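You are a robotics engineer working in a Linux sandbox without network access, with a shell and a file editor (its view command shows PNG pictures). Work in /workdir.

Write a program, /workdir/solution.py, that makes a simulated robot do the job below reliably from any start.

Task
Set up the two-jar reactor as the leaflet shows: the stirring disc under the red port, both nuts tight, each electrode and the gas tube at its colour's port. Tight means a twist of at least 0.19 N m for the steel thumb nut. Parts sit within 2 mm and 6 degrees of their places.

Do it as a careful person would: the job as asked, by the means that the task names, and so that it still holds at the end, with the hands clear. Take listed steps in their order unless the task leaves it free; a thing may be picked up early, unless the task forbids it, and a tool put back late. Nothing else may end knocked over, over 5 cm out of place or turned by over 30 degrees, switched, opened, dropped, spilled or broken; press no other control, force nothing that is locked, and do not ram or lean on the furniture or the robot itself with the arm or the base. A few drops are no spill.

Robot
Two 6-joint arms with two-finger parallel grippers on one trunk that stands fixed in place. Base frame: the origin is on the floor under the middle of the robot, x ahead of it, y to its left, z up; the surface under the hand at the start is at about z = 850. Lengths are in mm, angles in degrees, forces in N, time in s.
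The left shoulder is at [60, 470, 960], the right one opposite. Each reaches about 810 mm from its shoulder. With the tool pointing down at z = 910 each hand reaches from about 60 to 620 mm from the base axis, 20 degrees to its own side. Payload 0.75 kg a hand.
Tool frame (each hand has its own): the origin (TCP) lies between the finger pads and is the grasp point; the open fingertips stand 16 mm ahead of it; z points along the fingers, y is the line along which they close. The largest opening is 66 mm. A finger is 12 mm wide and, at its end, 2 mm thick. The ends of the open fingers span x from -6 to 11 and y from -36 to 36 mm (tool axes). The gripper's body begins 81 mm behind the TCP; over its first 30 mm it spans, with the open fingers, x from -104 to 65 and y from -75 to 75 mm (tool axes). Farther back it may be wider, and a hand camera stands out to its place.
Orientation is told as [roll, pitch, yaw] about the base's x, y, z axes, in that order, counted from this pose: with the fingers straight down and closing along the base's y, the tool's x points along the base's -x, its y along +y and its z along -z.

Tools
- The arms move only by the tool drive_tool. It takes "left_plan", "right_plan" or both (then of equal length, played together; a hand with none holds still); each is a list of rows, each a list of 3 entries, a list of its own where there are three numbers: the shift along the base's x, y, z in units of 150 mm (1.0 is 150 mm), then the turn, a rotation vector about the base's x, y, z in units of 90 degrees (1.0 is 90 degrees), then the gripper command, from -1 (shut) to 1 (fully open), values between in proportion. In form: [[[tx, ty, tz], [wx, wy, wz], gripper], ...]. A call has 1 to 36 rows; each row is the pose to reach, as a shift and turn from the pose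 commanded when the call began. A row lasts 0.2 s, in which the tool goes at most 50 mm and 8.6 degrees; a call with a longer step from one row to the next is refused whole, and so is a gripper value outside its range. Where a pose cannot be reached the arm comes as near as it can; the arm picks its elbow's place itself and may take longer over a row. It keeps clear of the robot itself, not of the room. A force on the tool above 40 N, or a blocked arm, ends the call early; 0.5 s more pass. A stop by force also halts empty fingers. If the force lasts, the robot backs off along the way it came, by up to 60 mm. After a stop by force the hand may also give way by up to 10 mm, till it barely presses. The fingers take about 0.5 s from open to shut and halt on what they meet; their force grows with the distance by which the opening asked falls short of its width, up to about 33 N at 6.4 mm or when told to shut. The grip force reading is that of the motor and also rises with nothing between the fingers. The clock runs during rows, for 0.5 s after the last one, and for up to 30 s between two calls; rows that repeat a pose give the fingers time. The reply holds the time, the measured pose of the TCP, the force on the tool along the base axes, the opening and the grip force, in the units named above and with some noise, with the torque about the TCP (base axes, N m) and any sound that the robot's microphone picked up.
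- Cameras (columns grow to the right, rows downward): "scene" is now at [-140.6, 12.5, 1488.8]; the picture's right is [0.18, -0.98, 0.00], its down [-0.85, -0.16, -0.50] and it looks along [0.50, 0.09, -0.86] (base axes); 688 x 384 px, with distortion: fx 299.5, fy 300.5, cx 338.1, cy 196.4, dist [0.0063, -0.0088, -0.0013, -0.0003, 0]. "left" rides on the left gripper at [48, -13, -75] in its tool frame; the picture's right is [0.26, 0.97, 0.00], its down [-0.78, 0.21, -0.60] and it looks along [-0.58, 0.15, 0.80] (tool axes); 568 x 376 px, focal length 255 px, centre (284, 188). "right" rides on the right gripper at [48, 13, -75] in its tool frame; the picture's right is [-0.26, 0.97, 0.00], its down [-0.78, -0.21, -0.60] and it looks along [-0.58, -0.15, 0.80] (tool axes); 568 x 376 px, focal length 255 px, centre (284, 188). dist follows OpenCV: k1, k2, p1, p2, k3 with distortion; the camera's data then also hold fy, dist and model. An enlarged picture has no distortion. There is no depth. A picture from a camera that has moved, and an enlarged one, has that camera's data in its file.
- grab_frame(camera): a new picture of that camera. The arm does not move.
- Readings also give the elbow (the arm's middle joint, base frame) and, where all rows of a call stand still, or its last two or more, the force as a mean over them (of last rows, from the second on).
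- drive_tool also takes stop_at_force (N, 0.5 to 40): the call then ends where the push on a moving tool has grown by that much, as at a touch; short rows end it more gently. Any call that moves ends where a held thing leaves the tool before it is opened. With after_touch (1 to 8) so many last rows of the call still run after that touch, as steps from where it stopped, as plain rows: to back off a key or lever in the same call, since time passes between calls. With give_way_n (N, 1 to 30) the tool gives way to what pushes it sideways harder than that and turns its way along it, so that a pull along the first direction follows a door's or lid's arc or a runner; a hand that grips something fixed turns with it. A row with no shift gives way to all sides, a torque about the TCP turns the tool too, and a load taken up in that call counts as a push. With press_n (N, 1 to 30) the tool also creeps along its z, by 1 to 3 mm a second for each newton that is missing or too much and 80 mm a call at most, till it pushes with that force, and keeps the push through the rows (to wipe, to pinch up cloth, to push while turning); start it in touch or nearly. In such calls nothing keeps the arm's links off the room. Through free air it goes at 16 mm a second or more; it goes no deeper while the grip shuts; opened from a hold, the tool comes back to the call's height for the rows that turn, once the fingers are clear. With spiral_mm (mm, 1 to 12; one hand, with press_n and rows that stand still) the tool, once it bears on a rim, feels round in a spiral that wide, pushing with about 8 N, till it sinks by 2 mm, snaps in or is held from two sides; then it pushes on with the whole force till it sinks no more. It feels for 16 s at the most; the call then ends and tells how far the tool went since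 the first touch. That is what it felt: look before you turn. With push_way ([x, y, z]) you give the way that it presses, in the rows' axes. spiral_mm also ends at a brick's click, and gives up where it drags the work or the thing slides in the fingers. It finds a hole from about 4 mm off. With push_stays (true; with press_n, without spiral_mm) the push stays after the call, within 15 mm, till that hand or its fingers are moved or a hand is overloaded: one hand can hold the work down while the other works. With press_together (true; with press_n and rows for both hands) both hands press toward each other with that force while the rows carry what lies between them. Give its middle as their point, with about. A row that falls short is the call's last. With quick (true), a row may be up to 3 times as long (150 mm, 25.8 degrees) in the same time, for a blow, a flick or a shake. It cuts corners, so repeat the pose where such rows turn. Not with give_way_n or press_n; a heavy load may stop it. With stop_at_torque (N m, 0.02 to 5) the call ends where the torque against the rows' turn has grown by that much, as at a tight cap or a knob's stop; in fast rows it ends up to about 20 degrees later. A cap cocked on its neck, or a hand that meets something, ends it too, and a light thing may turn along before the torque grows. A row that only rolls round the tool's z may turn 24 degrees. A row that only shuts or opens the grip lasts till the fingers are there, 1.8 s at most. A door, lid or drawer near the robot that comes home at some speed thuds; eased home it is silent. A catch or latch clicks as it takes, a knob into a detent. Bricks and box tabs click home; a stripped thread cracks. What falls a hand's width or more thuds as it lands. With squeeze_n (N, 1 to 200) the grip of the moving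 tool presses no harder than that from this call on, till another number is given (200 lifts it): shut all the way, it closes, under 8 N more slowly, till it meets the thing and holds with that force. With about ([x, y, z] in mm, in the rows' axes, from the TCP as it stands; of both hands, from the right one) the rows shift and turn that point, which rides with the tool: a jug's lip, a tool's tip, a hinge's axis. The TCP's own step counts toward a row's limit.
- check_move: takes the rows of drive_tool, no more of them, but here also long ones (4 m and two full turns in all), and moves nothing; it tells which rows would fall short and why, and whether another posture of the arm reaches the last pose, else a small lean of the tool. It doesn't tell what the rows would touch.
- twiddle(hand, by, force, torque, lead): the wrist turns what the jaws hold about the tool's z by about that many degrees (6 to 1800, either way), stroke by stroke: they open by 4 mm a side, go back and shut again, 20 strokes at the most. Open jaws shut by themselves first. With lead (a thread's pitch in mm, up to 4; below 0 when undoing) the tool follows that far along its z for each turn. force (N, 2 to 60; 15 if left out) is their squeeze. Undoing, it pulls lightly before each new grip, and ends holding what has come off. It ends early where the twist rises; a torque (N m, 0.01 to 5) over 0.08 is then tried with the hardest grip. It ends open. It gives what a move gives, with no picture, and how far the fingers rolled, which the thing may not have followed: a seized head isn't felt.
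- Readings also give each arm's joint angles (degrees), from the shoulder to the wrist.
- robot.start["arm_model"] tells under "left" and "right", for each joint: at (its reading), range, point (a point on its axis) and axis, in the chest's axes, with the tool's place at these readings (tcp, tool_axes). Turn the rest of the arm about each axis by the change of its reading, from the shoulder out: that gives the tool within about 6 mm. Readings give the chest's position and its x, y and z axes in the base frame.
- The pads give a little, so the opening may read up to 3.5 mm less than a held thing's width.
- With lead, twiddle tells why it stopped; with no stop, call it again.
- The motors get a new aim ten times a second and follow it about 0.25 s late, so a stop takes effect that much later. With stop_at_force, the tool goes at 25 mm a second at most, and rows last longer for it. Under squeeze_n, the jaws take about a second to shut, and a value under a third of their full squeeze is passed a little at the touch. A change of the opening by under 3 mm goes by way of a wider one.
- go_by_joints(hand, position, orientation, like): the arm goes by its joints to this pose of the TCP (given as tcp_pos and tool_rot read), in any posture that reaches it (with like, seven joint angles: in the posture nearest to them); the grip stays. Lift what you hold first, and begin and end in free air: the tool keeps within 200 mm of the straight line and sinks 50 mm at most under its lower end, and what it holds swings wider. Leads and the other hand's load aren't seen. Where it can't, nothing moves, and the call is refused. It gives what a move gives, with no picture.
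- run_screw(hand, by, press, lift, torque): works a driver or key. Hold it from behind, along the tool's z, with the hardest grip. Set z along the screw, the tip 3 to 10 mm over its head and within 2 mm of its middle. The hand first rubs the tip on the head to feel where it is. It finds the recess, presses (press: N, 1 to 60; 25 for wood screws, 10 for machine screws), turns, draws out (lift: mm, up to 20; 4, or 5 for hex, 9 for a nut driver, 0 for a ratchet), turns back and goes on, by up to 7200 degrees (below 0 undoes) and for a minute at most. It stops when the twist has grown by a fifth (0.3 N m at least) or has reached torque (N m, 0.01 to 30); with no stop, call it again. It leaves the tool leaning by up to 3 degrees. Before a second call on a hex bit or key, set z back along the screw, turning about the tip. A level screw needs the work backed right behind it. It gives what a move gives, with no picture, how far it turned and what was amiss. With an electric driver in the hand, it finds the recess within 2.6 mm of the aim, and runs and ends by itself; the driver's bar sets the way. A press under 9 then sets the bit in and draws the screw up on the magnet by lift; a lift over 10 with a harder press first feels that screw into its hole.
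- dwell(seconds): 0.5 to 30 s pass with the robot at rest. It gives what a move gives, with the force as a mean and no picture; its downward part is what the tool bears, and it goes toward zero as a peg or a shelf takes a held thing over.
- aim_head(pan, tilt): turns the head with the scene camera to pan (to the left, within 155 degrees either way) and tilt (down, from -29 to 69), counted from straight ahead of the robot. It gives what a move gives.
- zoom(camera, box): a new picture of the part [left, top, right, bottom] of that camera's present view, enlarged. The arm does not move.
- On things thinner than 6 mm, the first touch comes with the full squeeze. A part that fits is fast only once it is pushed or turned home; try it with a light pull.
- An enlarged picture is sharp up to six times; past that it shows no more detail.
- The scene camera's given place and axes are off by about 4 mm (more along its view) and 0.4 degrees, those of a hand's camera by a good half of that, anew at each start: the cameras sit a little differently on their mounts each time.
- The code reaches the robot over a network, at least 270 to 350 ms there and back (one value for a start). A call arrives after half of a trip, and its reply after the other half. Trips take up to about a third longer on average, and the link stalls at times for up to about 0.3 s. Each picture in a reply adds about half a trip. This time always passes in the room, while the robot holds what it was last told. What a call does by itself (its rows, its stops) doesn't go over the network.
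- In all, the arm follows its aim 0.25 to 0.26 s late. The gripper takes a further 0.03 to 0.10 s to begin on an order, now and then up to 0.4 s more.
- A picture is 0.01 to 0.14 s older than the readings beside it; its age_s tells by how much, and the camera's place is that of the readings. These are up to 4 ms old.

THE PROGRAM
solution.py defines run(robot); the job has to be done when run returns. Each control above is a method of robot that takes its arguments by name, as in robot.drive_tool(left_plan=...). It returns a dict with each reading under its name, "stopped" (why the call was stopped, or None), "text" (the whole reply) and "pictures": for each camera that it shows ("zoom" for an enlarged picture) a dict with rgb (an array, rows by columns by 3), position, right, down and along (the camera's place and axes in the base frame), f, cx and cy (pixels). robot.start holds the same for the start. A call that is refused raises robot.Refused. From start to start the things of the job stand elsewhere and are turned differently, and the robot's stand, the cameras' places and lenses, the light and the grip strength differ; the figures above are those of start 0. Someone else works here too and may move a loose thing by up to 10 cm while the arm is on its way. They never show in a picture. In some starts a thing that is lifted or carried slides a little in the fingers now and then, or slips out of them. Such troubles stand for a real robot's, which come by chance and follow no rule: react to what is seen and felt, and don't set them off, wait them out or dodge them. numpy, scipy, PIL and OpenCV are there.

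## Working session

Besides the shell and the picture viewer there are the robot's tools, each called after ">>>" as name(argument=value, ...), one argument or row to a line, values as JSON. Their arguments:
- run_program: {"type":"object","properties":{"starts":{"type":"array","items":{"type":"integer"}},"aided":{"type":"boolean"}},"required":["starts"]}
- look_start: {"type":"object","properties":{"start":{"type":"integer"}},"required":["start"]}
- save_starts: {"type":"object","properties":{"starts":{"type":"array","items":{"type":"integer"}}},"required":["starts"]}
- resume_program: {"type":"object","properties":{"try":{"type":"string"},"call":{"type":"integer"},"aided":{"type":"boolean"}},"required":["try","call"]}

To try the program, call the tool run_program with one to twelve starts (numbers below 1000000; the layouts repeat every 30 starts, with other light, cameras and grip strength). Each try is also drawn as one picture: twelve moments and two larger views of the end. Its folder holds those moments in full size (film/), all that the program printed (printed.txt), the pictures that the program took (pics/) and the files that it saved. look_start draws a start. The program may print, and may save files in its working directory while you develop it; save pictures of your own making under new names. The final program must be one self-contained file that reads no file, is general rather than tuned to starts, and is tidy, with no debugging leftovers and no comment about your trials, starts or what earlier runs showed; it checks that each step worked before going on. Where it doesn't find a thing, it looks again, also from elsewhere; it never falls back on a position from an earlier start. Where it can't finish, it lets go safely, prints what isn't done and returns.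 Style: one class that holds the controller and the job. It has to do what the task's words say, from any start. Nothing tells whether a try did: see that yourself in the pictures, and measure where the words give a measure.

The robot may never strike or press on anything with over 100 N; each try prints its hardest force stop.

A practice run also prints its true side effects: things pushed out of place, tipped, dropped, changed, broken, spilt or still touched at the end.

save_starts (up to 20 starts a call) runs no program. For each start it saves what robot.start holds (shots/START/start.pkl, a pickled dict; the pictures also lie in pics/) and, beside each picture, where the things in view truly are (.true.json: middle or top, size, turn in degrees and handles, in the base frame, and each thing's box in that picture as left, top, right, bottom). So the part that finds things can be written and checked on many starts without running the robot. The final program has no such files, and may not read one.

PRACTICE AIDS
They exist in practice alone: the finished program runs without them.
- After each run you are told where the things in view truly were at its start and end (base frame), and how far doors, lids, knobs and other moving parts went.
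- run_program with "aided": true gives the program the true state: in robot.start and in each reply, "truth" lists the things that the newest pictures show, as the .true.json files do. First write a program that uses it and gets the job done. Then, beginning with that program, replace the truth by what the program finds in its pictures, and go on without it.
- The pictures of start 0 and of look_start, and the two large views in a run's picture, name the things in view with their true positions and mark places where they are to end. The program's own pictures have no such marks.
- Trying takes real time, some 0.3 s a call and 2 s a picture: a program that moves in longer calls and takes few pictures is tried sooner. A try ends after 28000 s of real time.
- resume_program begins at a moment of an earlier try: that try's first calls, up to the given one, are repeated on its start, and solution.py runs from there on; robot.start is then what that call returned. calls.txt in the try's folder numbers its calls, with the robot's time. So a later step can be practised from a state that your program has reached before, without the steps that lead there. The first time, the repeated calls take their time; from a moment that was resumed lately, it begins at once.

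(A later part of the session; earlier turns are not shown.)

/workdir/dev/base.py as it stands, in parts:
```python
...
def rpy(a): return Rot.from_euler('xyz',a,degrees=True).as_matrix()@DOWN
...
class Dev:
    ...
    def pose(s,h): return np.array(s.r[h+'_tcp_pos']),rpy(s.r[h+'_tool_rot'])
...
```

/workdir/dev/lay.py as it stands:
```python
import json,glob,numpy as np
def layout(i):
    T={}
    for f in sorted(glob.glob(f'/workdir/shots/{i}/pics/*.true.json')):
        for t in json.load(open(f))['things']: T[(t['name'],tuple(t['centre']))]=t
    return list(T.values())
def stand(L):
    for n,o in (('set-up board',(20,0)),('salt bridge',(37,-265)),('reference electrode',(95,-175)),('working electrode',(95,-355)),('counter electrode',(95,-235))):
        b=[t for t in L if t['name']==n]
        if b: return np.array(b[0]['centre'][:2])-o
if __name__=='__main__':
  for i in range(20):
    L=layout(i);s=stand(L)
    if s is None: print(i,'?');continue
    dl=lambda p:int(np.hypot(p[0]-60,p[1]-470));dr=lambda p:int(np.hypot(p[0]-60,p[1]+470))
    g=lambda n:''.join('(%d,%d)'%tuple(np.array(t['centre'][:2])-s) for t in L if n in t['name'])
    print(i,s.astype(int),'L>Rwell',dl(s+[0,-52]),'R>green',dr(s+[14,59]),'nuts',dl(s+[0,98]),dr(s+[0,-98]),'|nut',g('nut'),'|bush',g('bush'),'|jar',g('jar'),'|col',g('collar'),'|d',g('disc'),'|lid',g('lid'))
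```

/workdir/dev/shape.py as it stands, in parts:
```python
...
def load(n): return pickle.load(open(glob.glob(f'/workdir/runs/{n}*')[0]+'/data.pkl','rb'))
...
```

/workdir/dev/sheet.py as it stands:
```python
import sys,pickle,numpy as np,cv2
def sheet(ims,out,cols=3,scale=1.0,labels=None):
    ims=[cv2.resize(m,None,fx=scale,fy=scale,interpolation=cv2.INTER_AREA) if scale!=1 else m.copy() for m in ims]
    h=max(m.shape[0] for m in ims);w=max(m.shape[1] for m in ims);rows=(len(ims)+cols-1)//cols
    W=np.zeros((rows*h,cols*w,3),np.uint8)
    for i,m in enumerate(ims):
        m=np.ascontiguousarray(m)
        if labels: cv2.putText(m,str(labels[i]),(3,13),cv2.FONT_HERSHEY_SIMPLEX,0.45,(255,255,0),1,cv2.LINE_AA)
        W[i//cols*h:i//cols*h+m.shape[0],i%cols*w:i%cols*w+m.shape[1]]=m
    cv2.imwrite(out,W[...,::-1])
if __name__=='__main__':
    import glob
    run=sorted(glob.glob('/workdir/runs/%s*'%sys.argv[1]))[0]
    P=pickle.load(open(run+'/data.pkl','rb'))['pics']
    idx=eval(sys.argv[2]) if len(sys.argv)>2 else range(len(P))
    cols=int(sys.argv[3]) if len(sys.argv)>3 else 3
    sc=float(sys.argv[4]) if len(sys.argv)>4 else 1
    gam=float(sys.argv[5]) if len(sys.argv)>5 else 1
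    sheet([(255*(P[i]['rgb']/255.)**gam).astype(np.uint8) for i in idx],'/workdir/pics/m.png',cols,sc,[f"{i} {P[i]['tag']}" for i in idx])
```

```bash
cd /workdir; python3 -c "
import pickle,numpy as np,json,glob
s=pickle.load(open('shots/0/start.pkl','rb'))
for h in('left','right'): print(s['arm_model'][h])
p=s['pictures']['left'];print({k:v for k,v in p.items() if k!='rgb'})
p=s['pictures']['scene'];print({k:v for k,v in p.items() if k!='rgb'})
import sys;sys.path.insert(0,'dev');from lay import *
seen={}
for i in range(20):
    L=layout(i);s=stand(L)
    for t in L:
        if t['name'] not in('cell jar','sealing collar','bushing','steel thumb nut','stirring disc','cell lid'):
            seen.setdefault(t['name'],set()).add((tuple(np.array(t['centre'])-[*s,856]),tuple(t['size']),t['yaw'],t['tilt']))
for k,v in seen.items(): print(k,[[np.array(a).tolist() for a in x] for x in v])
"; head -40 runs/008_start9/out.txt runs/008_start1/out.txt | cut -c1-150
```

```text
{'at': [59.98, 11.44, 0.0, 72.63, 0.07, 96.89, 59.75], 'range': [[-175.0, 175.0], [-104.0, 70.0], [0.0, 0.0], [2.0, 178.0], [-175.0, 175.0], [-105.0, 126.0], [-175.0, 175.0]], 'point': [[60.0, 470.0, -48.1], [60.0, 470.0, 0.0], [60.0, 470.0, 0.0], [119.0, 367.9, 282.2], [218.5, 195.7, 302.9], [268.3, 109.6, 313.2], [267.3, 111.0, 208.5]], 'axis': [[0.0, 0.0, -1.0], [0.8659, 0.5003, 0.0], [0.0, 0.0, 0.0], [0.8659, 0.5003, 0.0], [-0.4976, 0.8612, -0.1032], [0.8659, 0.5002, -0.0012], [0.0095, -0.014, 0.9999]], 'slides': [False, False, False, False, False, False, False], 'tcp': [266.4, 112.4, 113.5], 'tool_axes': [[-1.0, 0.0034, 0.0087], [0.0035, 0.9999, 0.014], [-0.0087, 0.014, -0.9999]]}
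{'at': [60.04, 11.44, 0.0, 72.63, 0.02, 96.82, 59.85], 'range': [[-175.0, 175.0], [-104.0, 70.0], [0.0, 0.0], [2.0, 178.0], [-175.0, 175.0], [-105.0, 126.0], [-175.0, 175.0]], 'point': [[60.0, -470.0, -48.0], [60.0, -470.0, 0.0], [60.0, -470.0, 0.0], [118.9, -367.9, 282.2], [218.2, -195.5, 302.9], [267.9, -109.4, 313.2], [267.0, -110.8, 208.5]], 'axis': [[0.0, 0.0, 1.0], [-0.8664, 0.4994, 0.0], [0.0, 0.0, 0.0], [-0.8664, 0.4994, 0.0], [0.4967, 0.8617, 0.1032], [-0.8664, 0.4994, 0.0003], [-0.008, -0.0134, -0.9999]], 'slides': [False, False, False, False, False, False, False], 'tcp': [266.4, -112.0, 113.5], 'tool_axes': [[-1.0, -0.0025, 0.0073], [-0.0026, 0.9999, -0.0133], [-0.0072, -0.0134, -0.9999]]}
{'position': array([ 220.2,   98.9, 1149.3]), 'right': array([-0.2519,  0.9676,  0.0157]), 'down': array([0.7815, 0.1938, 0.593 ]), 'along': array([ 0.5708,  0.1617, -0.8051]), 'f': 255.3, 'cx': 284.0, 'cy': 188.0, 'age_s': 0.103}
{'position': array([-140.6,   12.5, 1488.8]), 'right': array([ 0.1845, -0.9828,  0.    ]), 'down': array([-0.849 , -0.1594, -0.5038]), 'along': array([ 0.4951,  0.0929, -0.8638]), 'f': 299.5, 'cx': 338.1, 'cy': 196.4, 'fy': 300.5, 'dist': array([ 0.0063, -0.0088, -0.0013, -0.0003,  0.    ]), 'model': 'radial', 'age_s': 0.082}
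working electrode [[[95.0, -355.0, 56.0], [14.0, 14.0, 102.0], -90.0, 0]]
reference electrode [[[95.0, -175.0, 56.0], [14.0, 14.0, 102.0], -90.0, 0]]
counter electrode [[[95.0, -235.0, 56.0], [14.0, 14.0, 102.0], -90.0, 0]]
gas tube [[[95.0, -295.0, 59.0], [16.0, 16.0, 104.0], -90.0, 0]]
salt bridge [[[37.0, -265.0, 74.0], [92.0, 14.0, 117.0], -90.0, 0]]
set-up board [[[20.0, 0.0, 35.0], [780.0, 215.0, 83.0], -90.0, 0]]
jar stand [[[0.0, 0.0, 57.0], [220.0, 75.0, 113.0], -90.0, 0]]
notebook [[[45.0, -705.0, 0.0], [155.0, 210.0, 13.0], -94.0, 0]]
==> runs/008_start9/out.txt <==
    [-0.07  0.27  0.43  0.12 -0.11 -0.08] [-0.37 -0.49  0.70  0.63 -0.24 -0.42]
    [-0.05  0.34  0.15  0.05 -0.08 -0.05] [-0.41 -0.15  0.85  0.68 -0.32 -0.47]
    [ 0.10  0.33 -0.05  0.01  0.03  0.10] [-0.32  0.17  0.81  0.70 -0.29 -0.37]
    [ 0.09  0.30 -0.06 -0.34 -0.01  0.21] [-0.23  0.47  0.76  0.36 -0.30 -0.16]
    [ 0.09  0.29 -0.12 -0.11  0.09  0.19] [-0.14  0.75  0.65  0.25 -0.21  0.03]
    [ 0.11  0.24 -0.08 -0.09 -0.12  0.22] [-0.03  0.99  0.57  0.15 -0.33  0.25]
    [ 0.02 -0.17 -0.05  0.04 -0.23 -0.09] [-0.01  0.81  0.54  0.19 -0.57  0.16]
1.3/4.6 1.1/-4.3 0.2/-3.4 0.9/-2.3 0.7/-2.0 0.5/-1.6 1.1/-1.4
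    [-0.16  0.14  0.44  0.13 -0.58 -0.06] [-0.34  0.53  0.04  0.79 -0.23 -0.68]
    [ 0.06  0.13  0.36 -0.23  0.12  0.12] [-0.29  0.65  0.40  0.57 -0.12 -0.55]
    [ 0.03 -0.12  0.29 -0.15  0.16  0.06] [-0.26  0.52  0.69  0.42  0.05 -0.50]
    [ 0.10 -0.07 -0.09  0.11 -0.01 -0.36] [-0.16  0.44  0.60  0.53  0.05 -0.87]
    [ 0.06 -0.10 -0.09  0.06 -0.08 -0.03] [-0.10  0.34  0.51  0.60 -0.04 -0.90]
    [-0.03 -0.14 -0.11  0.09 -0.16 -0.05] [-0.13  0.21  0.40  0.69 -0.21 -0.95]
    [-0.01 -0.16 -0.03 -0.53 -0.22  0.84] [-0.14  0.05  0.37  0.16 -0.43 -0.11]
0.9/-1.1 0.5/-3.2 1.5/-3.2 1.8/-1.1 1.1/1.1 0.8/1.4 0.7/1.9
    [-0.08 -0.05  0.22  0.22 -0.14 -0.19] [-0.18 -0.69  0.42  0.46 -0.22 -0.39]
    [-0.01  0.06  0.29 -0.03 -0.13  0.29] [-0.19 -0.63  0.71  0.44 -0.35 -0.10]
    [-0.01  0.11  0.28 -0.09 -0.04  0.19] [-0.20 -0.52  0.99  0.35 -0.39  0.09]
    [ 0.02  0.12 -0.11 -0.12  0.25  0.22] [-0.18 -0.40  0.88  0.23 -0.13  0.31]
    [-0.03  0.12 -0.10  0.19  0.23 -0.23] [-0.21 -0.28  0.78  0.43  0.10  0.08]
    [ 0.00  0.08 -0.05  0.13  0.04 -0.20] [-0.21 -0.21  0.72  0.56  0.14 -0.12]
    [ 0.08  0.10 -0.11 -0.32 -0.30 -0.12] [-0.13 -0.11  0.62  0.24 -0.17 -0.24]
1.3/3.7 0.4/-0.8 0.5/-2.0 0.8/-2.3 0.4/-0.3 0.5/-0.4 0.5/-0.3
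    [-0.11 -0.22  0.29  0.29 -0.19 -0.46] [-0.27 -0.69  0.50  1.03 -0.25 -1.15]
    [ 0.16  0.05  0.38 -0.48 -0.13  0.72] [-0.11 -0.64  0.88  0.54 -0.38 -0.41]
    [ 0.18  0.07  0.31 -0.54 -0.06  0.34] [ 0.07 -0.57  1.19 -0.00 -0.43 -0.08]
    [-0.03  0.15  0.08  0.22  0.00 -0.22] [ 0.04 -0.42  1.27  0.23 -0.43 -0.31]
    [-0.14  0.16 -0.46  0.46  0.23 -0.49] [-0.10 -0.26  0.82  0.69 -0.20 -0.80]
    [-0.13  0.15 -0.43  0.26  0.08 -0.43] [-0.23 -0.11  0.38  0.95 -0.12 -1.23]
    [ 0.03  0.03  0.16 -0.51 -0.33  0.93] [-0.21 -0.08  0.54  0.44 -0.46 -0.30]
1.5/1.7 1.0/-0.1 1.1/-2.3 0.9/-2.1 0.5/-1.8 1.3/1.2 1.7/1.5
    [ 0.00 -0.18  0.56  0.19 -0.45 -0.09] [-0.03 -0.34  0.93  0.38 -0.74 -0.30]
    [-0.01 -0.23  0.44  0.13 -0.16 -0.00] [-0.04 -0.57  1.39  0.50 -0.90 -0.29]
    [-0.02 -0.25  0.15  0.09  0.06 -0.01] [-0.06 -0.82  1.55  0.60 -0.85 -0.30]
    [-0.02 -0.20  0.10  0.09  0.07 -0.01] [-0.07 -1.03  1.65  0.69 -0.78 -0.31]
    [-0.01  0.09 -0.02  0.07  0.12 -0.00] [-0.08 -0.94  1.63  0.76 -0.66 -0.31]
    [-0.01  0.24 -0.24  0.04  0.10  0.09] [-0.09 -0.70  1.39  0.80 -0.56 -0.22]
    [-0.02  0.31 -0.55 -0.54  0.22  0.04] [-0.11 -0.38  0.84  0.26 -0.34 -0.18]
0.6/-0.7 0.8/-1.5 1.2/-0.5 1.1/1.2 0.8/1.1 0.3/-0.6 0.8/-0.7

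==> runs/008_start1/out.txt <==
    [-0.20  0.09  0.30  0.20 -0.14 -0.41] [-0.42 -0.59  0.90  0.56 -0.34 -0.21]
    [-0.10  0.02  0.13 -0.06 -0.02 -0.29] [-0.52  0.42  1.02  0.50 -0.36 -0.50]
    [ 0.05  0.05 -0.08  0.48  0.17 -0.18] [-0.47  0.45  0.94  0.28 -0.17 -0.68]
    [-0.32  0.05  0.03  0.45 -0.04  0.15] [-0.12  0.50  0.03  0.73  0.16 -0.53]
    [-0.23  0.04  0.40 -0.18 -0.06 -0.32] [-0.43  0.54  0.40  0.55 -0.26 -0.12]
    [ 0.02 -0.05  0.51  0.40  0.03 -0.11] [-0.41  0.49  1.11  0.20 -0.23 -0.31]
    [ 0.07  0.04  0.07  0.20  0.14 -0.04] [-0.36 -0.16  1.17  0.40 -0.12 -0.35]
1.5/3.9 1.0/-2.2 1.0/-0.8 2.1/0.1 0.9/-0.5 2.7/-2.4 2.6/-2.2
    [-0.01  0.12  0.04  0.04 -0.07  0.01] [-0.30  0.52  0.64  0.71  0.13 -0.64]
    [ 0.03 -0.03  0.04  0.01 -0.13  0.03] [-0.26  0.48  0.68  0.72 -0.33 -0.63]
    [ 0.03 -0.04 -0.01  0.02 -0.08  0.00] [-0.26  0.48  0.63  0.73 -0.41 -0.65]
    [ 0.01 -0.07 -0.08 -0.05  0.32 -0.09] [-0.28  0.44  0.56  0.66 -0.09 -0.75]
    [ 0.08 -0.14 -0.02  0.66  0.01  0.28] [-0.21 -0.34 -0.02  0.46  0.21 -0.47]
    [-0.13 -0.12  0.01  0.28 -0.30 -0.56] [ 0.07 -0.46  0.01  0.74 -0.10 -0.36]
    [-0.10 -0.09  0.02  0.16 -0.27 -0.45] [-0.30 -0.55  0.02  0.91 -0.47 -0.81]
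0.8/-2.1 0.3/-1.0 0.4/0.2 0.4/0.5 0.8/0.7 2.4/0.6 0.6/1.0
    [-0.13 -0.09 -0.01  0.19  0.03 -0.23] [-0.33 -0.29 -0.42  0.47  0.43 -0.50]
    [-0.03 -0.11  0.13  0.19 -0.09 -0.13] [-0.36 -0.40 -0.29  0.66  0.31 -0.63]
    [-0.00 -0.03  0.10 -0.09 -0.03  0.50] [-0.33 -0.43  0.70  0.57 -0.23 -0.13]
    [ 0.02  0.26 -0.41  0.44  0.21 -0.29] [-0.31 -0.14  0.29  0.24  0.01 -0.09]
    [-0.00  0.27 -0.45  0.47  0.01 -0.31] [-0.33  0.67 -0.45  0.72  0.21 -0.51]
    [ 0.03  0.21  0.11 -0.06 -0.20  0.13] [-0.30  0.89 -0.33  0.66  0.00 -0.38]
    [ 0.06  0.15 -0.00  0.35 -0.06 -0.05] [-0.27  1.03  0.60  0.15 -0.26  0.15]
0.2/2.8 0.4/0.7 0.5/0.1 0.5/-0.3 2.0/0.2 2.5/0.3 0.5/-2.2
    [ 0.16 -0.17  0.12 -0.26  0.16  0.22] [-0.04 -0.61  0.72  0.40  0.36 -0.35]
    [-0.09 -0.06  0.10  0.58 -0.18 -0.81] [ 0.11 -0.68  0.83  0.38  0.18 -0.61]
    [-0.18  0.02  0.15  0.49 -0.27 -0.28] [-0.38 -0.66  0.98  0.87 -0.47 -0.90]
    [-0.02  0.03 -0.04  0.09  0.20  0.00] [-0.40 -0.64  0.94  0.97 -0.27 -0.89]
    [ 0.06  0.07  0.04 -0.25 -0.13  0.07] [-0.32 -0.60  0.04  0.72  0.07 -0.82]
    [-0.23  0.10  0.01  1.00  0.27 -0.94] [-0.03  0.50  0.01  0.80  0.07 -0.74]
    [-0.22  0.10  0.02  0.38  0.29 -0.52] [-0.42  0.60  0.02  1.18  0.49 -1.26]
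1.9/1.8 1.1/0.4 0.9/-0.3 0.1/-1.0 0.4/-0.3 0.4/-0.4 1.3/-1.8
    [ 0.01 -0.00 -0.02  0.15 -0.14 -0.28] [ 0.01 -0.00  0.58  0.35 -0.14 -0.08]
    [ 0.01  0.03 -0.11  0.15 -0.09 -0.08] [ 0.01  0.03  0.49  0.51 -0.29 -0.28]
    [-0.03 -0.03 -0.07  0.09  0.07 -0.03] [-0.03 -0.03 -0.07  0.60 -0.22 -0.31]
    [-0.06  0.10 -0.25 -0.19  0.22  0.13] [-0.06  0.10 -0.33  0.41  0.42 -0.15]
    [-0.02  0.09 -0.10  0.25 -0.19  0.10] [-0.22  0.49 -0.42  0.05  0.24  0.30]
    [-0.00  0.10  0.12  0.27  0.22 -0.28] [-0.20  0.58 -0.31  0.47  0.02  0.02]
    [ 0.00 -0.00  0.08 -0.07 -0.26 -0.00] [-0.20  0.58  0.68  0.40 -0.06 -0.20]
0.8/-0.6 0.8/0.1 0.9/0.3 0.1/0.6 1.1/0.5 1.3/-0.2 1.3/-1.4
```

```bash
cd /workdir
python3 -c "
import sys;sys.path.insert(0,'dev');from lay import *
import cv2
from sheet import sheet
for i in range(20):
    L=layout(i);s=stand(L)
    for t in L:
        if t['name']=='cell lid' and (t['yaw']!=-90 or t['centre'][0]-s[0]!=-42): print(i,np.array(t['centre'])-[*s,856],t['yaw'],t['tilt'],t['foot_top_z'])
ims=[]
for i in(2,3,15,16):
  for c in('scene','right'):
    T=json.load(open(f'shots/{i}/pics/000_{c}.true.json'))['things'];b=[t['box'] for t in T if t['name']=='cell lid']
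    if not b: continue
    b=b[0];im=cv2.imread(f'shots/{i}/pics/000_{c}.png')[...,::-1];cx,cy=(b[0]+b[2])/2,(b[1]+b[3])/2;k=3 if c=='scene' else 1.7
    ims.append(cv2.warpAffine(im,np.array([[k,0,220-k*cx],[0,k,150-k*cy]]),(440,300),flags=cv2.INTER_CUBIC))
sheet(ims,'pics/m.png',3)
"
```

```text
2 [ -16. -303.    5.] 91.0 0 [856.0, 866.0]
3 [ -29. -299.    5.] 75.0 0 [856.0, 866.0]
4 [ -33. -328.    5.] 98.0 0 [856.0, 866.0]
5 [ -66. -262.    5.] -90.0 0 [856.0, 866.0]
10 [ -34. -323.    5.] 101.0 0 [856.0, 866.0]
13 [ -62. -254.    5.] -88.0 0 [856.0, 866.0]
15 [  -8. -247.    5.] -89.0 0 [856.0, 866.0]
16 [ -35. -339.    5.] -90.0 0 [856.0, 866.0]Traceback (most recent call last):
  File "<string>", line 12, in <module>
    T=json.load(open(f'shots/{i}/pics/000_{c}.true.json'))['things'];b=[t['box'] for t in T if t['name']=='cell lid']
                                                                        ~^^^^^^^
KeyError: 'box'
```

View /workdir/pics/m.png

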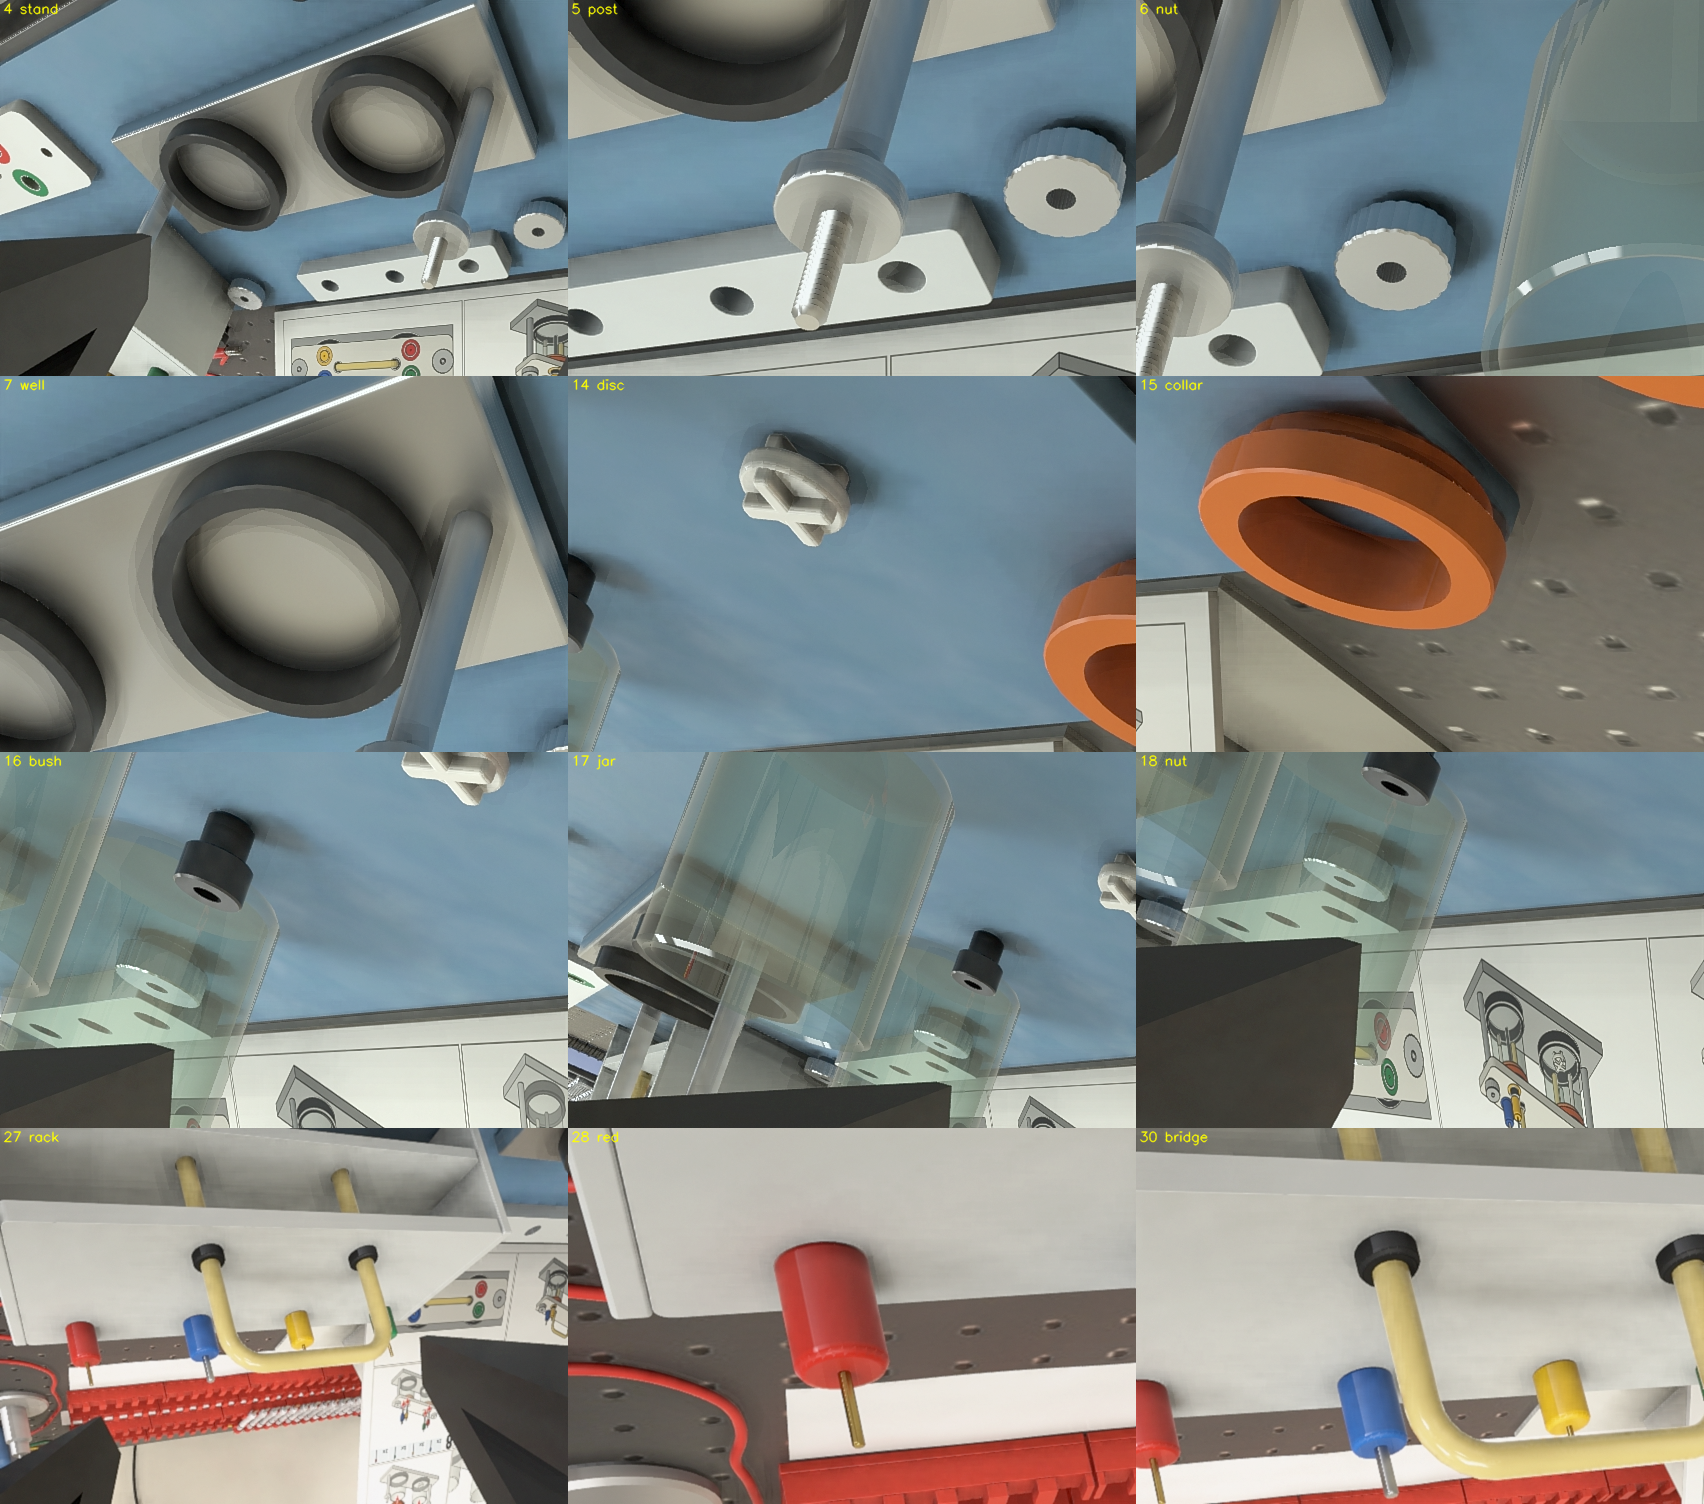

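```bash
mkdir -p /workdir/src; cd /workdir; cat > src/a_geometry.py <<'E'
"""Sets up the two-jar reactor.

Lengths are in mm, poses are 4 x 4 matrices. The work frame has its origin on the mat under the
middle of the stand, x away from the robot, y to the left and z up. The joint readings are off by
some degrees, so each arm is calibrated against the set-up board in every picture that it takes.
"""
from types import SimpleNamespace as Record

import cv2
import numpy as np
from numpy.linalg import inv, norm
from scipy.spatial.transform import Rotation

cv2.setNumThreads(1)

DEG = np.pi / 180
X, Y, Z = 0, 1, 2
UP = np.array([0., 0., 1.])


# ---------------------------------------------------------------- poses

def shift(x=0., y=0., z=0.):
    T = np.eye(4)
    T[:3, 3] = x, y, z
    return T


def spin(axis, angle):
    """A turn about a coordinate axis; an array of angles gives an array of poses."""
    i, j = (axis + 1) % 3, (axis + 2) % 3
    T = np.tile(np.eye(4), np.shape(angle) + (1, 1))
    T[..., i, i] = T[..., j, j] = np.cos(angle)
    T[..., j, i] = np.sin(angle)
    T[..., i, j] = -np.sin(angle)
    return T


def framed(axes, place):
    T = shift(*place)
    T[:3, :3] = Rotation.from_matrix(axes).as_matrix()
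    return T


def gap(goal, pose):
    """The shift and the rotation vector that take pose to goal."""
    turn = Rotation.from_matrix(goal[:3, :3] @ pose[:3, :3].T).as_rotvec()
    return np.r_[goal[:3, 3] - pose[:3, 3], turn]


def nudged(pose, step):
    """The pose after a shift and a turn about its own origin, both in the outer axes."""
    T = shift(*(pose[:3, 3] + step[:3]))
    T[:3, :3] = cv2.Rodrigues(np.array(step[3:], float))[0] @ pose[:3, :3]
    return T


def carry(pose, points):
    return points @ pose[..., :3, :3].swapaxes(-1, -2) + pose[..., None, :3, 3]


def point(pose, x=0., y=0., z=0.):
    return pose[..., :3, :] @ [x, y, z, 1.]


def unit(v):
    return v / (norm(v, axis=-1, keepdims=True) + 1e-12)


def lean(pose):
    """Degrees between the pose's z and the vertical."""
    return np.arccos(np.clip(pose[..., 2, 2], -1, 1)) / DEG


def spread(shifts, degrees):
    """Covariance of a pose from its standard deviations."""
    return np.diag(np.r_[np.broadcast_to(shifts, 3), np.broadcast_to(degrees, 3) * DEG] ** 2)


def turned_spread(cov, pose):
    """A covariance told in the axes of pose, in the outer axes."""
    R = np.kron(np.eye(2), pose[:3, :3])
    return R @ cov @ R.T


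# ---------------------------------------------------------------- solids

def tube(radius, low, high, bore=0., x=0., y=0.):
    return Record(kind='tube', a=np.array([x, y, low], float), b=np.array([x, y, high], float),
                  radius=radius, bore=bore)


def rod(a, b, radius):
    """A cylinder whose ends show no edge."""
    return Record(kind='rod', a=np.array(a, float), b=np.array(b, float), radius=radius, bore=0.)


def ring(radius, z, x=0., y=0.):
    """A circle on a level face: a hole's rim or a colour mark."""
    return Record(kind='ring', a=np.array([x, y, z], float), radius=radius)


def block(low, high, corner=0.):
    return Record(kind='block', a=np.array(low, float), b=np.array(high, float), corner=corner,
                  normals=np.r_[np.eye(3), -np.eye(3)], bounds=np.r_[high, np.negative(low)])


def wedge(faces):
    """A convex solid given by rows (normal, bound); it only hides what lies behind it."""
    faces = np.array(faces, float)
    return Record(kind='wedge', normals=faces[:, :3], bounds=faces[:, 3])


def wire(a, b):
    return Record(kind='wire', a=np.array(a, float), b=np.array(b, float))


def body(name, solids, pose=None, clear=False):
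    return Record(name=name, solids=solids, pose=np.eye(4) if pose is None else pose, clear=clear)


def outline(solids, eye):
    """Points and tangents of the edges and silhouettes of solids, as seen from eye."""
    points, tangents = [], []

    def circle(centre, radius):
        t = np.linspace(0, 2 * np.pi, int(11 * radius ** .5), endpoint=False)
        points.append(centre + radius * np.c_[np.cos(t), np.sin(t), 0 * t])
        tangents.append(np.c_[-np.sin(t), np.cos(t), 0 * t])

    def line(a, b, trim=0.):
        length = norm(b - a)
        if length > 2 * trim + 1:
            count = int(3 * length ** .5)
            along = trim + (length - 2 * trim) * (np.arange(count)[:, None] + .5) / count
            points.append(a + along * (b - a) / length)
            tangents.append(np.tile((b - a) / length, (count, 1)))

    for s in solids:
        if s.kind == 'ring':
            circle(s.a, s.radius)
        elif s.kind == 'wire':
            line(s.a, s.b)
        elif s.kind == 'block':
            for k in range(3):
                for first in (s.a, s.b):
                    for second in (s.a, s.b):
                        ends = np.array([s.a, s.b])
                        ends[:, k - 1], ends[:, k - 2] = first[k - 1], second[k - 2]
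                        line(*ends, s.corner)
        elif s.kind in ('tube', 'rod'):
            if s.kind == 'tube':
                for radius in filter(None, (s.radius, s.bore)):
                    circle(s.a, radius)
                    circle(s.b, radius)
            axis = unit(s.b - s.a)
            side = eye - s.a - (eye - s.a) @ axis * axis
            c = s.radius / (norm(side) + 1e-9)
            if c < 1:
                across = np.cross(axis, unit(side)) * (1 - c * c) ** .5
                for offset in (c * unit(side) + across, c * unit(side) - across):
                    line(s.a + s.radius * offset, s.b + s.radius * offset)
    return np.vstack(points), np.vstack(tangents)


def hidden(bodies, eye, points):
    """Which points some body hides from eye."""
    covered = np.zeros(len(points), bool)
    for b in bodies:
        if b.clear:
            continue
        back = inv(b.pose)
        start = point(back, *eye)
        rays = carry(back, points) - start
        length = norm(rays, axis=1)
        rays /= length[:, None]
        for s in b.solids:
            if s.kind in ('block', 'wedge'):
                slope = rays @ s.normals.T + 1e-9
                cross = (s.bounds - s.normals @ start) / slope
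                enter = np.where(slope < 0, cross, 0).max(1)
                leave = np.where(slope > 0, cross, length[:, None]).min(1)
                covered |= np.minimum(leave, length) - np.maximum(enter, 0) > .4
            elif s.kind in ('tube', 'rod'):
                axis = unit(s.b - s.a)
                height, slope = (start - s.a) @ axis, rays @ axis + 1e-9
                ends = np.sort([-height / slope, (norm(s.b - s.a) - height) / slope], axis=0)
                enter, leave = np.maximum(ends[0], 0), np.minimum(ends[1], length)
                side, flat = start - s.a - height * axis, rays - slope[:, None] * axis
                A, B = (flat * flat).sum(1) + 1e-12, flat @ side
                radii = np.array([[s.radius - .05], [s.bore + .05]])
                root = np.sqrt(np.maximum(B * B - A * (side @ side - radii ** 2), 0))
                inside = np.minimum((root - B) / A, leave) - np.maximum((-root - B) / A, enter)
                covered |= inside[0] - np.maximum(inside[1], 0) > .4
    return covered


def skin(solids, step):
    """Points on the surfaces of solids, about step apart."""
    def grid(low, high):
        return np.linspace(low, high, int(np.ceil(abs(high - low) / step)) + 1)

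    points = []
    for s in solids:
        if s.kind == 'block':
            cells = np.stack(np.meshgrid(*map(grid, s.a, s.b)), -1).reshape(-1, 3)
            points.append(cells[((cells == s.a) | (cells == s.b)).any(1)])
        elif s.kind in ('tube', 'rod'):
            axis = unit(s.b - s.a)
            u = unit(np.cross(axis, [.8, .6, .01]))
            t = np.linspace(0, 2 * np.pi, max(6, int(7 * s.radius / step)), endpoint=False)
            round_ = np.cos(t)[:, None] * u + np.sin(t)[:, None] * np.cross(axis, u)
            points += [s.a + h * axis + s.radius * round_ for h in grid(0, norm(s.b - s.a))]
            points += [end + r * round_ for end in (s.a, s.b) for r in grid(s.bore, s.radius)]
    return np.vstack(points)


# ---------------------------------------------------------------- the arm and its hand

SIDES = {'left': 1, 'right': -1}
AXES = (Z, Y, Y, Z, Y, Z)
LINKS = np.array([[0, 0, 0], [59.55, 0, 300], [0, 0, 300], [0, 0, 0], [0, 0, 0], [0, 0, 199.7]])
JOINT_RANGE = np.array([[-120, -95, 32, -160, 14, -165], [120, 64, 170, 160, 120, 165]]) * DEG
DOWN = spin(Y, np.pi)
WIDEST = 66.
FINGER_TIP = 16.
PAD_MIDDLE = 3.7

# An arm's errors: 6 joint offsets, 7 link shifts, the base's and the tool's turn, and a small
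# remainder of the pose that holds only near the present posture.
OFFSETS, SHIFTS, BASE_TURN, TOOL_TURN, REMAINDER = (
    slice(0, 6), slice(6, 27), slice(27, 30), slice(30, 33), slice(33, 39))
ERROR_SIZES = np.r_[[3 * DEG] * 6, [7] * 3, [2.5] * 15, [3] * 3, [.4 * DEG] * 3, [.3 * DEG] * 3,
                    [.4] * 3, [.12 * DEG] * 3]


def forward(joints, errors=np.zeros(39)):
    """The tool's pose from the shoulder, and how it changes with each of the errors."""
    shifts = errors[SHIFTS].reshape(7, 3)
    frames = [nudged(np.eye(4), np.r_[shifts[0], errors[BASE_TURN]])]
    pivots = []
    for axis, angle, link in zip(AXES, joints + errors[OFFSETS], LINKS + shifts[1:]):
        pivots.append((frames[-1][:3, axis], frames[-1][:3, 3]))
        frames.append(frames[-1] @ spin(axis, angle) @ shift(*link))
    tool = frames[-1] @ nudged(np.eye(4), np.r_[0, 0, 0, errors[TOOL_TURN]])
    pivots += [(axis, shifts[0]) for axis in np.eye(3)]
    axes, centres = np.array(pivots).swapaxes(0, 1)
    swings = np.c_[np.cross(axes, tool[:3, 3] - centres), axes].T
    slopes = np.zeros((6, 39))
    slopes[:, OFFSETS], slopes[:, BASE_TURN] = swings[:, :6], swings[:, 6:]
    slopes[:3, SHIFTS] = np.hstack([frame[:3, :3] for frame in frames])
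    slopes[3:, TOOL_TURN] = tool[:3, :3]
    slopes[:, REMAINDER] = np.eye(6)
    return nudged(tool, errors[REMAINDER]), slopes


def inverse(tool):
    """Joint angles, elbow up, for tool poses told from the shoulder."""
    upper, fore = norm(LINKS[1]), norm(LINKS[2])
    bend = np.arctan2(LINKS[1, X], LINKS[1, Z])
    wrist = point(tool, z=-LINKS[5, Z])
    span = norm(wrist, axis=-1)
    waist = np.arctan2(wrist[..., Y], wrist[..., X])
    slant = np.arccos(wrist[..., Z] / span)
    spare = (upper ** 2 - fore ** 2) / span
    shoulder = slant - np.arccos(np.clip((span + spare) / (2 * upper), -1, 1)) - bend
    forearm = slant + np.arccos(np.clip((span - spare) / (2 * fore), -1, 1))
    M = spin(Y, -forearm) @ spin(Z, -waist) @ tool
    return np.stack([waist, shoulder, forearm - shoulder, np.arctan2(M[..., 1, 2], M[..., 0, 2]),
                     lean(M) * DEG, np.arctan2(M[..., 2, 1], -M[..., 2, 0])], -1)


def camera_mount(side):
    axes = np.array([[.256, .9667, 0], [-.7756, .2054, -.5968], [-.577, .1527, .8024]])
    if side < 0:
        axes *= [[-1, 1, -1], [1, -1, 1], [1, -1, 1]]
    return framed(axes.T, (47.6, -12.66 * side, -74.8))


def finger_edges(opening):
    """The sharp edges of the fingertips, in the tool frame."""
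    edges = []
    for s in (-1, 1):
        front = np.array([8.56, s * (opening / 2 - .11), 16.])
        back = np.array([-1.17, s * (opening / 2 - .11), 16.1])
        outer = front + [0, s * 2.19, 0]
        inner_way, outer_way = np.array([-.361, s * .1, -1]), np.array([.202, s * .428, -1])
        edges += [wire(front - [1.5, 0, 0], back + [1.5, 0, 0]),
                  wire(back + 2 * inner_way, back + 55 * inner_way),
                  wire(outer + 2 * outer_way, outer + 28 * outer_way)]
    return edges


def finger_covers(opening):
    """Convex covers of the fingers, a little too large."""
    return [wedge([[0, 0, 1, 16.6], [0, 0, -1, 85], [-1, 0, .37, 7.8], [1, 0, .29, 13.9],
                   [0, -s, -.08, -opening / 2 - .7], [0, s, .47, opening / 2 + 10.4]])
            for s in (-1, 1)]


HAND_BODY = skin([block((-18, -75, -105), (18, 75, -81)), block((-33, -38, -140), (25, 38, -81)),
                  block((45, -23, -92), (65, 23, -70)), block((-104, -21, -135), (-50, 21, -86)),
                  rod((0, 0, -140), (0, 0, -235), 36)], 12)


def hand_points(opening):
    """Points on the hand in the tool frame, and the room that each of them likes to have."""
    points = []
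    for back in (0, 3, 6, 10, 14, 19, 25, 32, 40, 50, 62, 75, 88):
        low, high = -1.2 - .37 * min(back, 60), 8.6 + .22 * back + .15 * max(back - 32, 0)
        thick = min(2.2 + .45 * back, 26)
        points += [(x, s * (opening / 2 + y), FINGER_TIP - back) for s in (-1, 1)
                   for x in np.linspace(low, min(high, 28), 5) for y in (.1 * back, thick)]
    points = np.r_[points, HAND_BODY]
    return points, np.interp(points[:, Z], [-80, FINGER_TIP], [13, 4])
E
cat > src/b_things.py <<'E'


# ---------------------------------------------------------------- the things of the job

MAT_HEIGHT = 856.
TABLE = -6.
MAT = block((-87.5, -390, TABLE), (127.5, 390, 0), 12)
HOLDER_HOLES = [(102, y) for y in (-50, 0, 50)]
RACK_TOP = 77.
BOARD = [MAT, block((88, -70, 0), (116, 70, 12), 3), *[ring(5.5, 12, *at) for at in HOLDER_HOLES],
         block((20, -386, 72), (110, -144, RACK_TOP), 1)]
RACK_SHADE = [wedge([[1, 0, 0, 110], [-1, 0, 0, -21], [0, 1, 0, -144], [0, -1, 0, 386],
                     [0, 0, 1, 72], [0, 0, -1, 0]])]
LEAFLET = [block((-6, -175, 0), (0, 175, 320))]
LEAFLET_POSE = shift(135, 80, TABLE) @ spin(Y, 36 * DEG)

WELL_Y, POST_Y, FLOOR, WELL_TOP, POST_TOP, STUD_TOP = 52., 98., 12., 24., 90., 113.
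STAND = [block((-37.4, -109.8, 0), (37.4, 109.8, FLOOR), 1)] + [
    solid for s in (-1, 1) for solid in (
        tube(33.9, FLOOR, WELL_TOP, 28.9, y=s * WELL_Y), tube(5, FLOOR, 85, y=s * POST_Y),
        tube(11, 85, POST_TOP, y=s * POST_Y), tube(2.9, POST_TOP, STUD_TOP - 1, y=s * POST_Y))]

PORTS = {'red': (-14, 59), 'green': (14, 59), 'yellow': (-14, -59), 'blue': (14, -59)}
LEG_Y = 39.
LID = [block((-28, -110, 0), (28, 110, 10), 7)]
LID += [ring(r, 10, 0, s * y) for s in (-1, 1) for r, y in ((3.5, POST_Y), (4.5, LEG_Y))]
LID += [ring(r, 10, *at) for at in PORTS.values() for r in (5.7, 11.4)]

ELECTRODE = [tube(3, 0, 72), tube(7, 72, 90), tube(1, 90, 102)]
BRIDGE = [rod((0, -26, 113), (0, 26, 113), 4)] + [
    solid for s in (-1, 1) for solid in (
        tube(4, 0, 62, y=s * LEG_Y), tube(7, 62, 68, y=s * LEG_Y),
        rod((0, s * LEG_Y, 68), (0, s * LEG_Y, 100), 4))]
SHAPES = {
    'jar': [tube(28.5, 0, 70, 26)],
    'disc': [tube(10, 3, 7)],
    'collar': [tube(25.5, 0, 7, 21), tube(29, 7, 15, 21)],
    'lid': LID,
    'nut': [tube(13, 0, 13), ring(3, 13)],
    'bushing': [tube(5.3, 0, 9), tube(8, 9, 18), ring(3.2, 18)],
    'red': ELECTRODE, 'green': ELECTRODE, 'yellow': ELECTRODE,
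    'blue': [tube(3, 0, 70), tube(8, 70, 90), tube(2, 90, 104)],
    'bridge': BRIDGE,
}
E
cat > src/c_vision.py <<'E'


# ---------------------------------------------------------------- fitting outlines to pictures

def view_of(picture, pose):
    """A picture with its lens, its camera's pose and what hides things in it."""
    return Record(rgb=picture['rgb'], focal=picture['f'], pose=pose, covers=[], maps={},
                  centre=np.array([picture['cx'], picture['cy']]))


def told_pose(picture):
    return framed(np.c_[picture['right'], picture['down'], picture['along']], picture['position'])


def project(view, points):
    local = (points - view.pose[:3, 3]) @ view.pose[:3, :3]
    return view.centre + view.focal * local[..., :2] / np.maximum(local[..., 2:], 1)


def in_frame(view, pixels, border=3):
    return ((pixels > border) & (pixels < np.array(view.rgb.shape[1::-1]) - border)).all(-1)


def edge_field(rgb, blur):
    """Squared colour gradient as a vector of twice its angle, so that its sign doesn't count."""
    smooth = cv2.GaussianBlur(np.sqrt(rgb.astype(np.float32) + 8), (0, 0), blur)
    gx, gy = (cv2.Scharr(smooth, cv2.CV_32F, k, 1 - k, scale=1 / 32) for k in (1, 0))
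    add = np.ones((1, 3), np.float32)
    return np.dstack([cv2.transform(gx * gx - gy * gy, add), cv2.transform(2 * gx * gy, add)])


def edges(view, blur):
    """The view's edge field in units of its grain."""
    if blur not in view.maps:
        field = edge_field(view.rgb, blur)
        view.maps[blur] = field / (6 * np.median(norm(field[::3, ::3], axis=2)) + 1e-4 / blur ** 2)
    return view.maps[blur]


def softened(field):
    """An edge field in which all clear edges count alike."""
    return field / (np.hypot(field[..., :1], field[..., 1:]) + 2)


def doubled(normals):
    x, y = normals[..., 0], normals[..., 1]
    return np.stack([x * x - y * y, 2 * x * y], -1)


def sample(image, pixels, method=cv2.INTER_LINEAR):
    pixels = pixels.astype(np.float32)
    return cv2.remap(image, pixels[..., 0], pixels[..., 1], method)


def contour(view, bodies, others=()):
    """Points and tangents of the bodies' outlines that show in the view."""
    eye = view.pose[:3, 3]
    points, tangents = [], []
    for b in bodies:
        p, t = outline(b.solids, point(inv(b.pose), *eye))
        points.append(carry(b.pose, p))
        tangents.append(t @ b.pose[:3, :3].T)
    points, tangents = np.vstack(points), np.vstack(tangents)
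    shown = in_frame(view, project(view, points))
    shown[shown] = ~hidden([*bodies, *others, *view.covers], eye, points[shown])
    return points[shown], tangents[shown]


def pixel_normals(view, points, tangents):
    pixels = project(view, points)
    along = unit(project(view, points + .01 * tangents) - pixels)
    return pixels, along[..., ::-1] * [-1, 1]


def edge_peaks(view, pixels, normals, reach, blur):
    """Offsets and strengths of the edges that cross the normals within reach."""
    steps = np.arange(-reach, reach + .1, .5)
    field = sample(edges(view, blur), pixels[:, None] + steps[:, None] * normals[:, None],
                   cv2.INTER_CUBIC)
    across = (field * doubled(normals)[:, None]).sum(2)
    before, at, after = across[:, :-2], across[:, 1:-1], across[:, 2:]
    peak = (at > before) & (at >= after) & (at > .75 * norm(field[:, 1:-1], axis=2))
    offset = steps[1:-1] + .25 * (before - after) / np.minimum(before - 2 * at + after, -1e-9)
    at = np.where(peak, at, 0)
    return np.where(peak, offset, 0), at / (at + 1.5) * (1 + .15 * np.log1p(at ** .5))


def best_slide(view, pixels, normals, reach, blur):
    """The shift of an outline, within reach pixels, that lays it best on the view's edges."""
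    field = np.pad(softened(edges(view, blur)), ((reach, reach), (reach, reach), (0, 0)))
    planes = np.ascontiguousarray(field.transpose(2, 0, 1))
    size = 2 * reach + 1
    votes = np.zeros((size, size), np.float32)
    for (u, v), (a, b) in zip(np.round(pixels).astype(int), doubled(normals).astype(np.float32)):
        votes += a * planes[0, v:v + size, u:u + size] + b * planes[1, v:v + size, u:u + size]
    v, u = np.unravel_index(votes.argmax(), votes.shape)
    return votes[v, u] / max(len(pixels), 1), np.array([u - reach, v - reach])


def pixel_slopes(view, points, normals, pivot):
    """How far each pixel moves along its normal when the points shift and turn about pivot."""
    local = (points - view.pose[:3, 3]) @ view.pose[:3, :3]
    ray = np.c_[normals, -(normals * local[:, :2]).sum(1) / local[:, 2]] * view.focal / local[:, 2:]
    ray = ray @ view.pose[:3, :3].T
    return np.c_[ray, np.cross(points - pivot, ray)]


def motion(step, pivot):
    return nudged(shift(*pivot), step) @ shift(*-pivot)


def moved(bodies, T):
    return [body(b.name, b.solids, T @ b.pose, b.clear) for b in bodies]


def rough_step(view, bodies, pivot, cov, others=()):
    """Searches the view widely for the bodies, as far as cov allows them to be off."""
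    points, tangents = contour(view, bodies, others)
    if len(points) < 8:
        return np.zeros(6)
    keep = slice(None, None, 1 + len(points) // 500)
    points, tangents = points[keep], tangents[keep]
    middle = points.mean(0)
    slide = pixel_slopes(view, np.array([middle, middle]), np.eye(2), pivot)
    slide_cov = slide @ cov @ slide.T + 1e-3 * np.eye(2)
    gain = cov @ slide.T @ inv(slide_cov)
    reach = int(np.clip(3 * np.diag(slide_cov).max() ** .5, 2, 60))

    # What a slide in the picture can't make up for is tried in steps along its two chief ways.
    pixels, normals = pixel_normals(view, points, tangents)
    slopes = pixel_slopes(view, points, normals, pivot)
    root = np.linalg.cholesky(cov - gain @ slide @ cov + 1e-9 * cov)
    sizes, ways = np.linalg.svd(slopes @ root / len(points) ** .5, full_matrices=False)[1:]
    counts = np.minimum(np.round(sizes[:2] * .9), 3).astype(int)
    best = (-np.inf, None)
    for i in range(-counts[0], counts[0] + 1):
        for j in range(-counts[1], counts[1] + 1):
            step = root @ (2.2 * np.array([i, j]) / (counts + .5) @ ways[:2])
            T = motion(step, pivot)
            pixels, normals = pixel_normals(view, carry(T, points), tangents @ T[:3, :3].T)
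            shown = in_frame(view, pixels)
            score, offset = best_slide(view, pixels[shown], normals[shown], reach, 1.2)
            if score * shown.mean() > best[0]:
                best = (score * shown.mean(), step + gain @ offset)
    return best[1]


FINE = ((4, 1.), (2.5, 1.), (1.5, .7))
COARSE = ((8, 1.2), (6, 1.2)) + FINE


def fit(views, bodies, pivot, cov, others=(), step=np.zeros(6), rounds=FINE):
    """The rigid step about pivot that lays the bodies' outlines on the views' edges.

    cov tells how far off the bodies may be. The result holds the step, its covariance, the share
    of the outline that lies on an edge, and the number of outline points in view.
    """
    prior = inv(cov)
    for reach, blur in rounds:
        T = motion(step, pivot)
        found = []
        for view in views:
            points, tangents = contour(view, moved(bodies, T), others)
            if len(points):
                pixels, normals = pixel_normals(view, points, tangents)
                found.append((view, carry(inv(T), points), pixels, normals,
                              *edge_peaks(view, pixels, normals, reach + 1, blur)))
        for width in reach * np.array([.7, .5, .35]):
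            T = motion(step, pivot)
            weight, pull, matched, count = prior.copy(), -prior @ step, 0., 0
            for view, points, pixels, normals, offsets, strengths in found:
                points = carry(T, points)
                misses = offsets - ((project(view, points) - pixels) * normals).sum(1)[:, None]
                trust = strengths / (1 + (misses / width) ** 2) ** 2
                pick = np.arange(len(points)), trust.argmax(1)
                slopes = pixel_slopes(view, points, normals, pivot + step[:3])
                weighted = slopes.T * trust[pick] / (4 * width) ** 2
                weight += weighted @ slopes
                pull += weighted @ misses[pick]
                near = abs(misses[pick]) < max(1, view.focal / 700)
                matched += np.minimum(strengths[pick], 1) @ near
                count += len(points)
            step = step + np.linalg.solve(weight, pull)
    return Record(step=step, cov=inv(weight), score=matched / max(count, 1), count=count)


def search(views, bodies, pivot, cov, others=()):
    """Like fit, for bodies that may be many pixels off in the first view."""
    step = rough_step(views[0], bodies, pivot, cov, others)
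    return fit(views, bodies, pivot, cov, others, step, COARSE)
E
cat > dev/mk.py <<'E'
import glob,sys
open('/workdir/dev/job.py','w').write(''.join(open(f).read() for f in sorted(glob.glob('/workdir/src/*.py'))))
E
cat > dev/t_kin.py <<'E'
from job import *
import pickle
np.set_printoptions(precision=2,suppress=True,linewidth=200)
O=pickle.load(open('/workdir/dev/poses.pkl','rb'))
from base import rpy
e=[]
for o in O:
    h=o['cam'];s=SIDES[h];r=o['pic']['r'];T=framed(rpy(r[h+'_tool_rot']),np.array(r[h+'_tcp_pos'])-[60,470*s,960]);q=inverse(T)
    qq=np.array(r[h+'_joint angles'])[[0,1,3,4,5,6]]*[-s,1,1,-s,1,-s];e.append(np.r_[q/DEG-qq,gap(forward(q)[0],T)])
print(np.abs(e).max(0))
er=np.random.randn(39)*ERROR_SIZES*.3;T,Jm=forward(q,er)
N=np.array([gap(forward(q,er+1e-6*np.eye(39)[i])[0],T)/1e-6 for i in range(39)]).T;print(np.abs(N-Jm).max(0))
for s,h in((1,'left'),(-1,'right')):
    o=[o for o in O if o['cam']==h][0];r=o['pic']['r'];print(gap(inv(framed(rpy(r[h+'_tool_rot']),r[h+'_tcp_pos']))@told_pose(o['pic']),camera_mount(s))*[1,1,1,57,57,57])
print(len(hand_points(66)[0]))
E
python3 dev/mk.py; cd dev; python3 t_kin.py
```

```text
[0.07 1.32 2.57 0.13 1.28 0.39 0.02 0.03 0.02 0.   0.   0.  ]
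[0.   0.   0.   0.   0.   0.   0.   0.   0.   0.   0.   0.   0.   0.   0.   0.   0.   0.   0.   0.   0.   0.   0.   0.   0.   0.   0.   0.41 0.67 1.06 0.   0.   0.   0.   0.   0.   0.   0.   0.  ]
[-0.15 -1.12 -0.74 -0.02  0.02  0.01]
[-0.02 -0.7   0.61 -0.04  0.08  0.05]
1127
```

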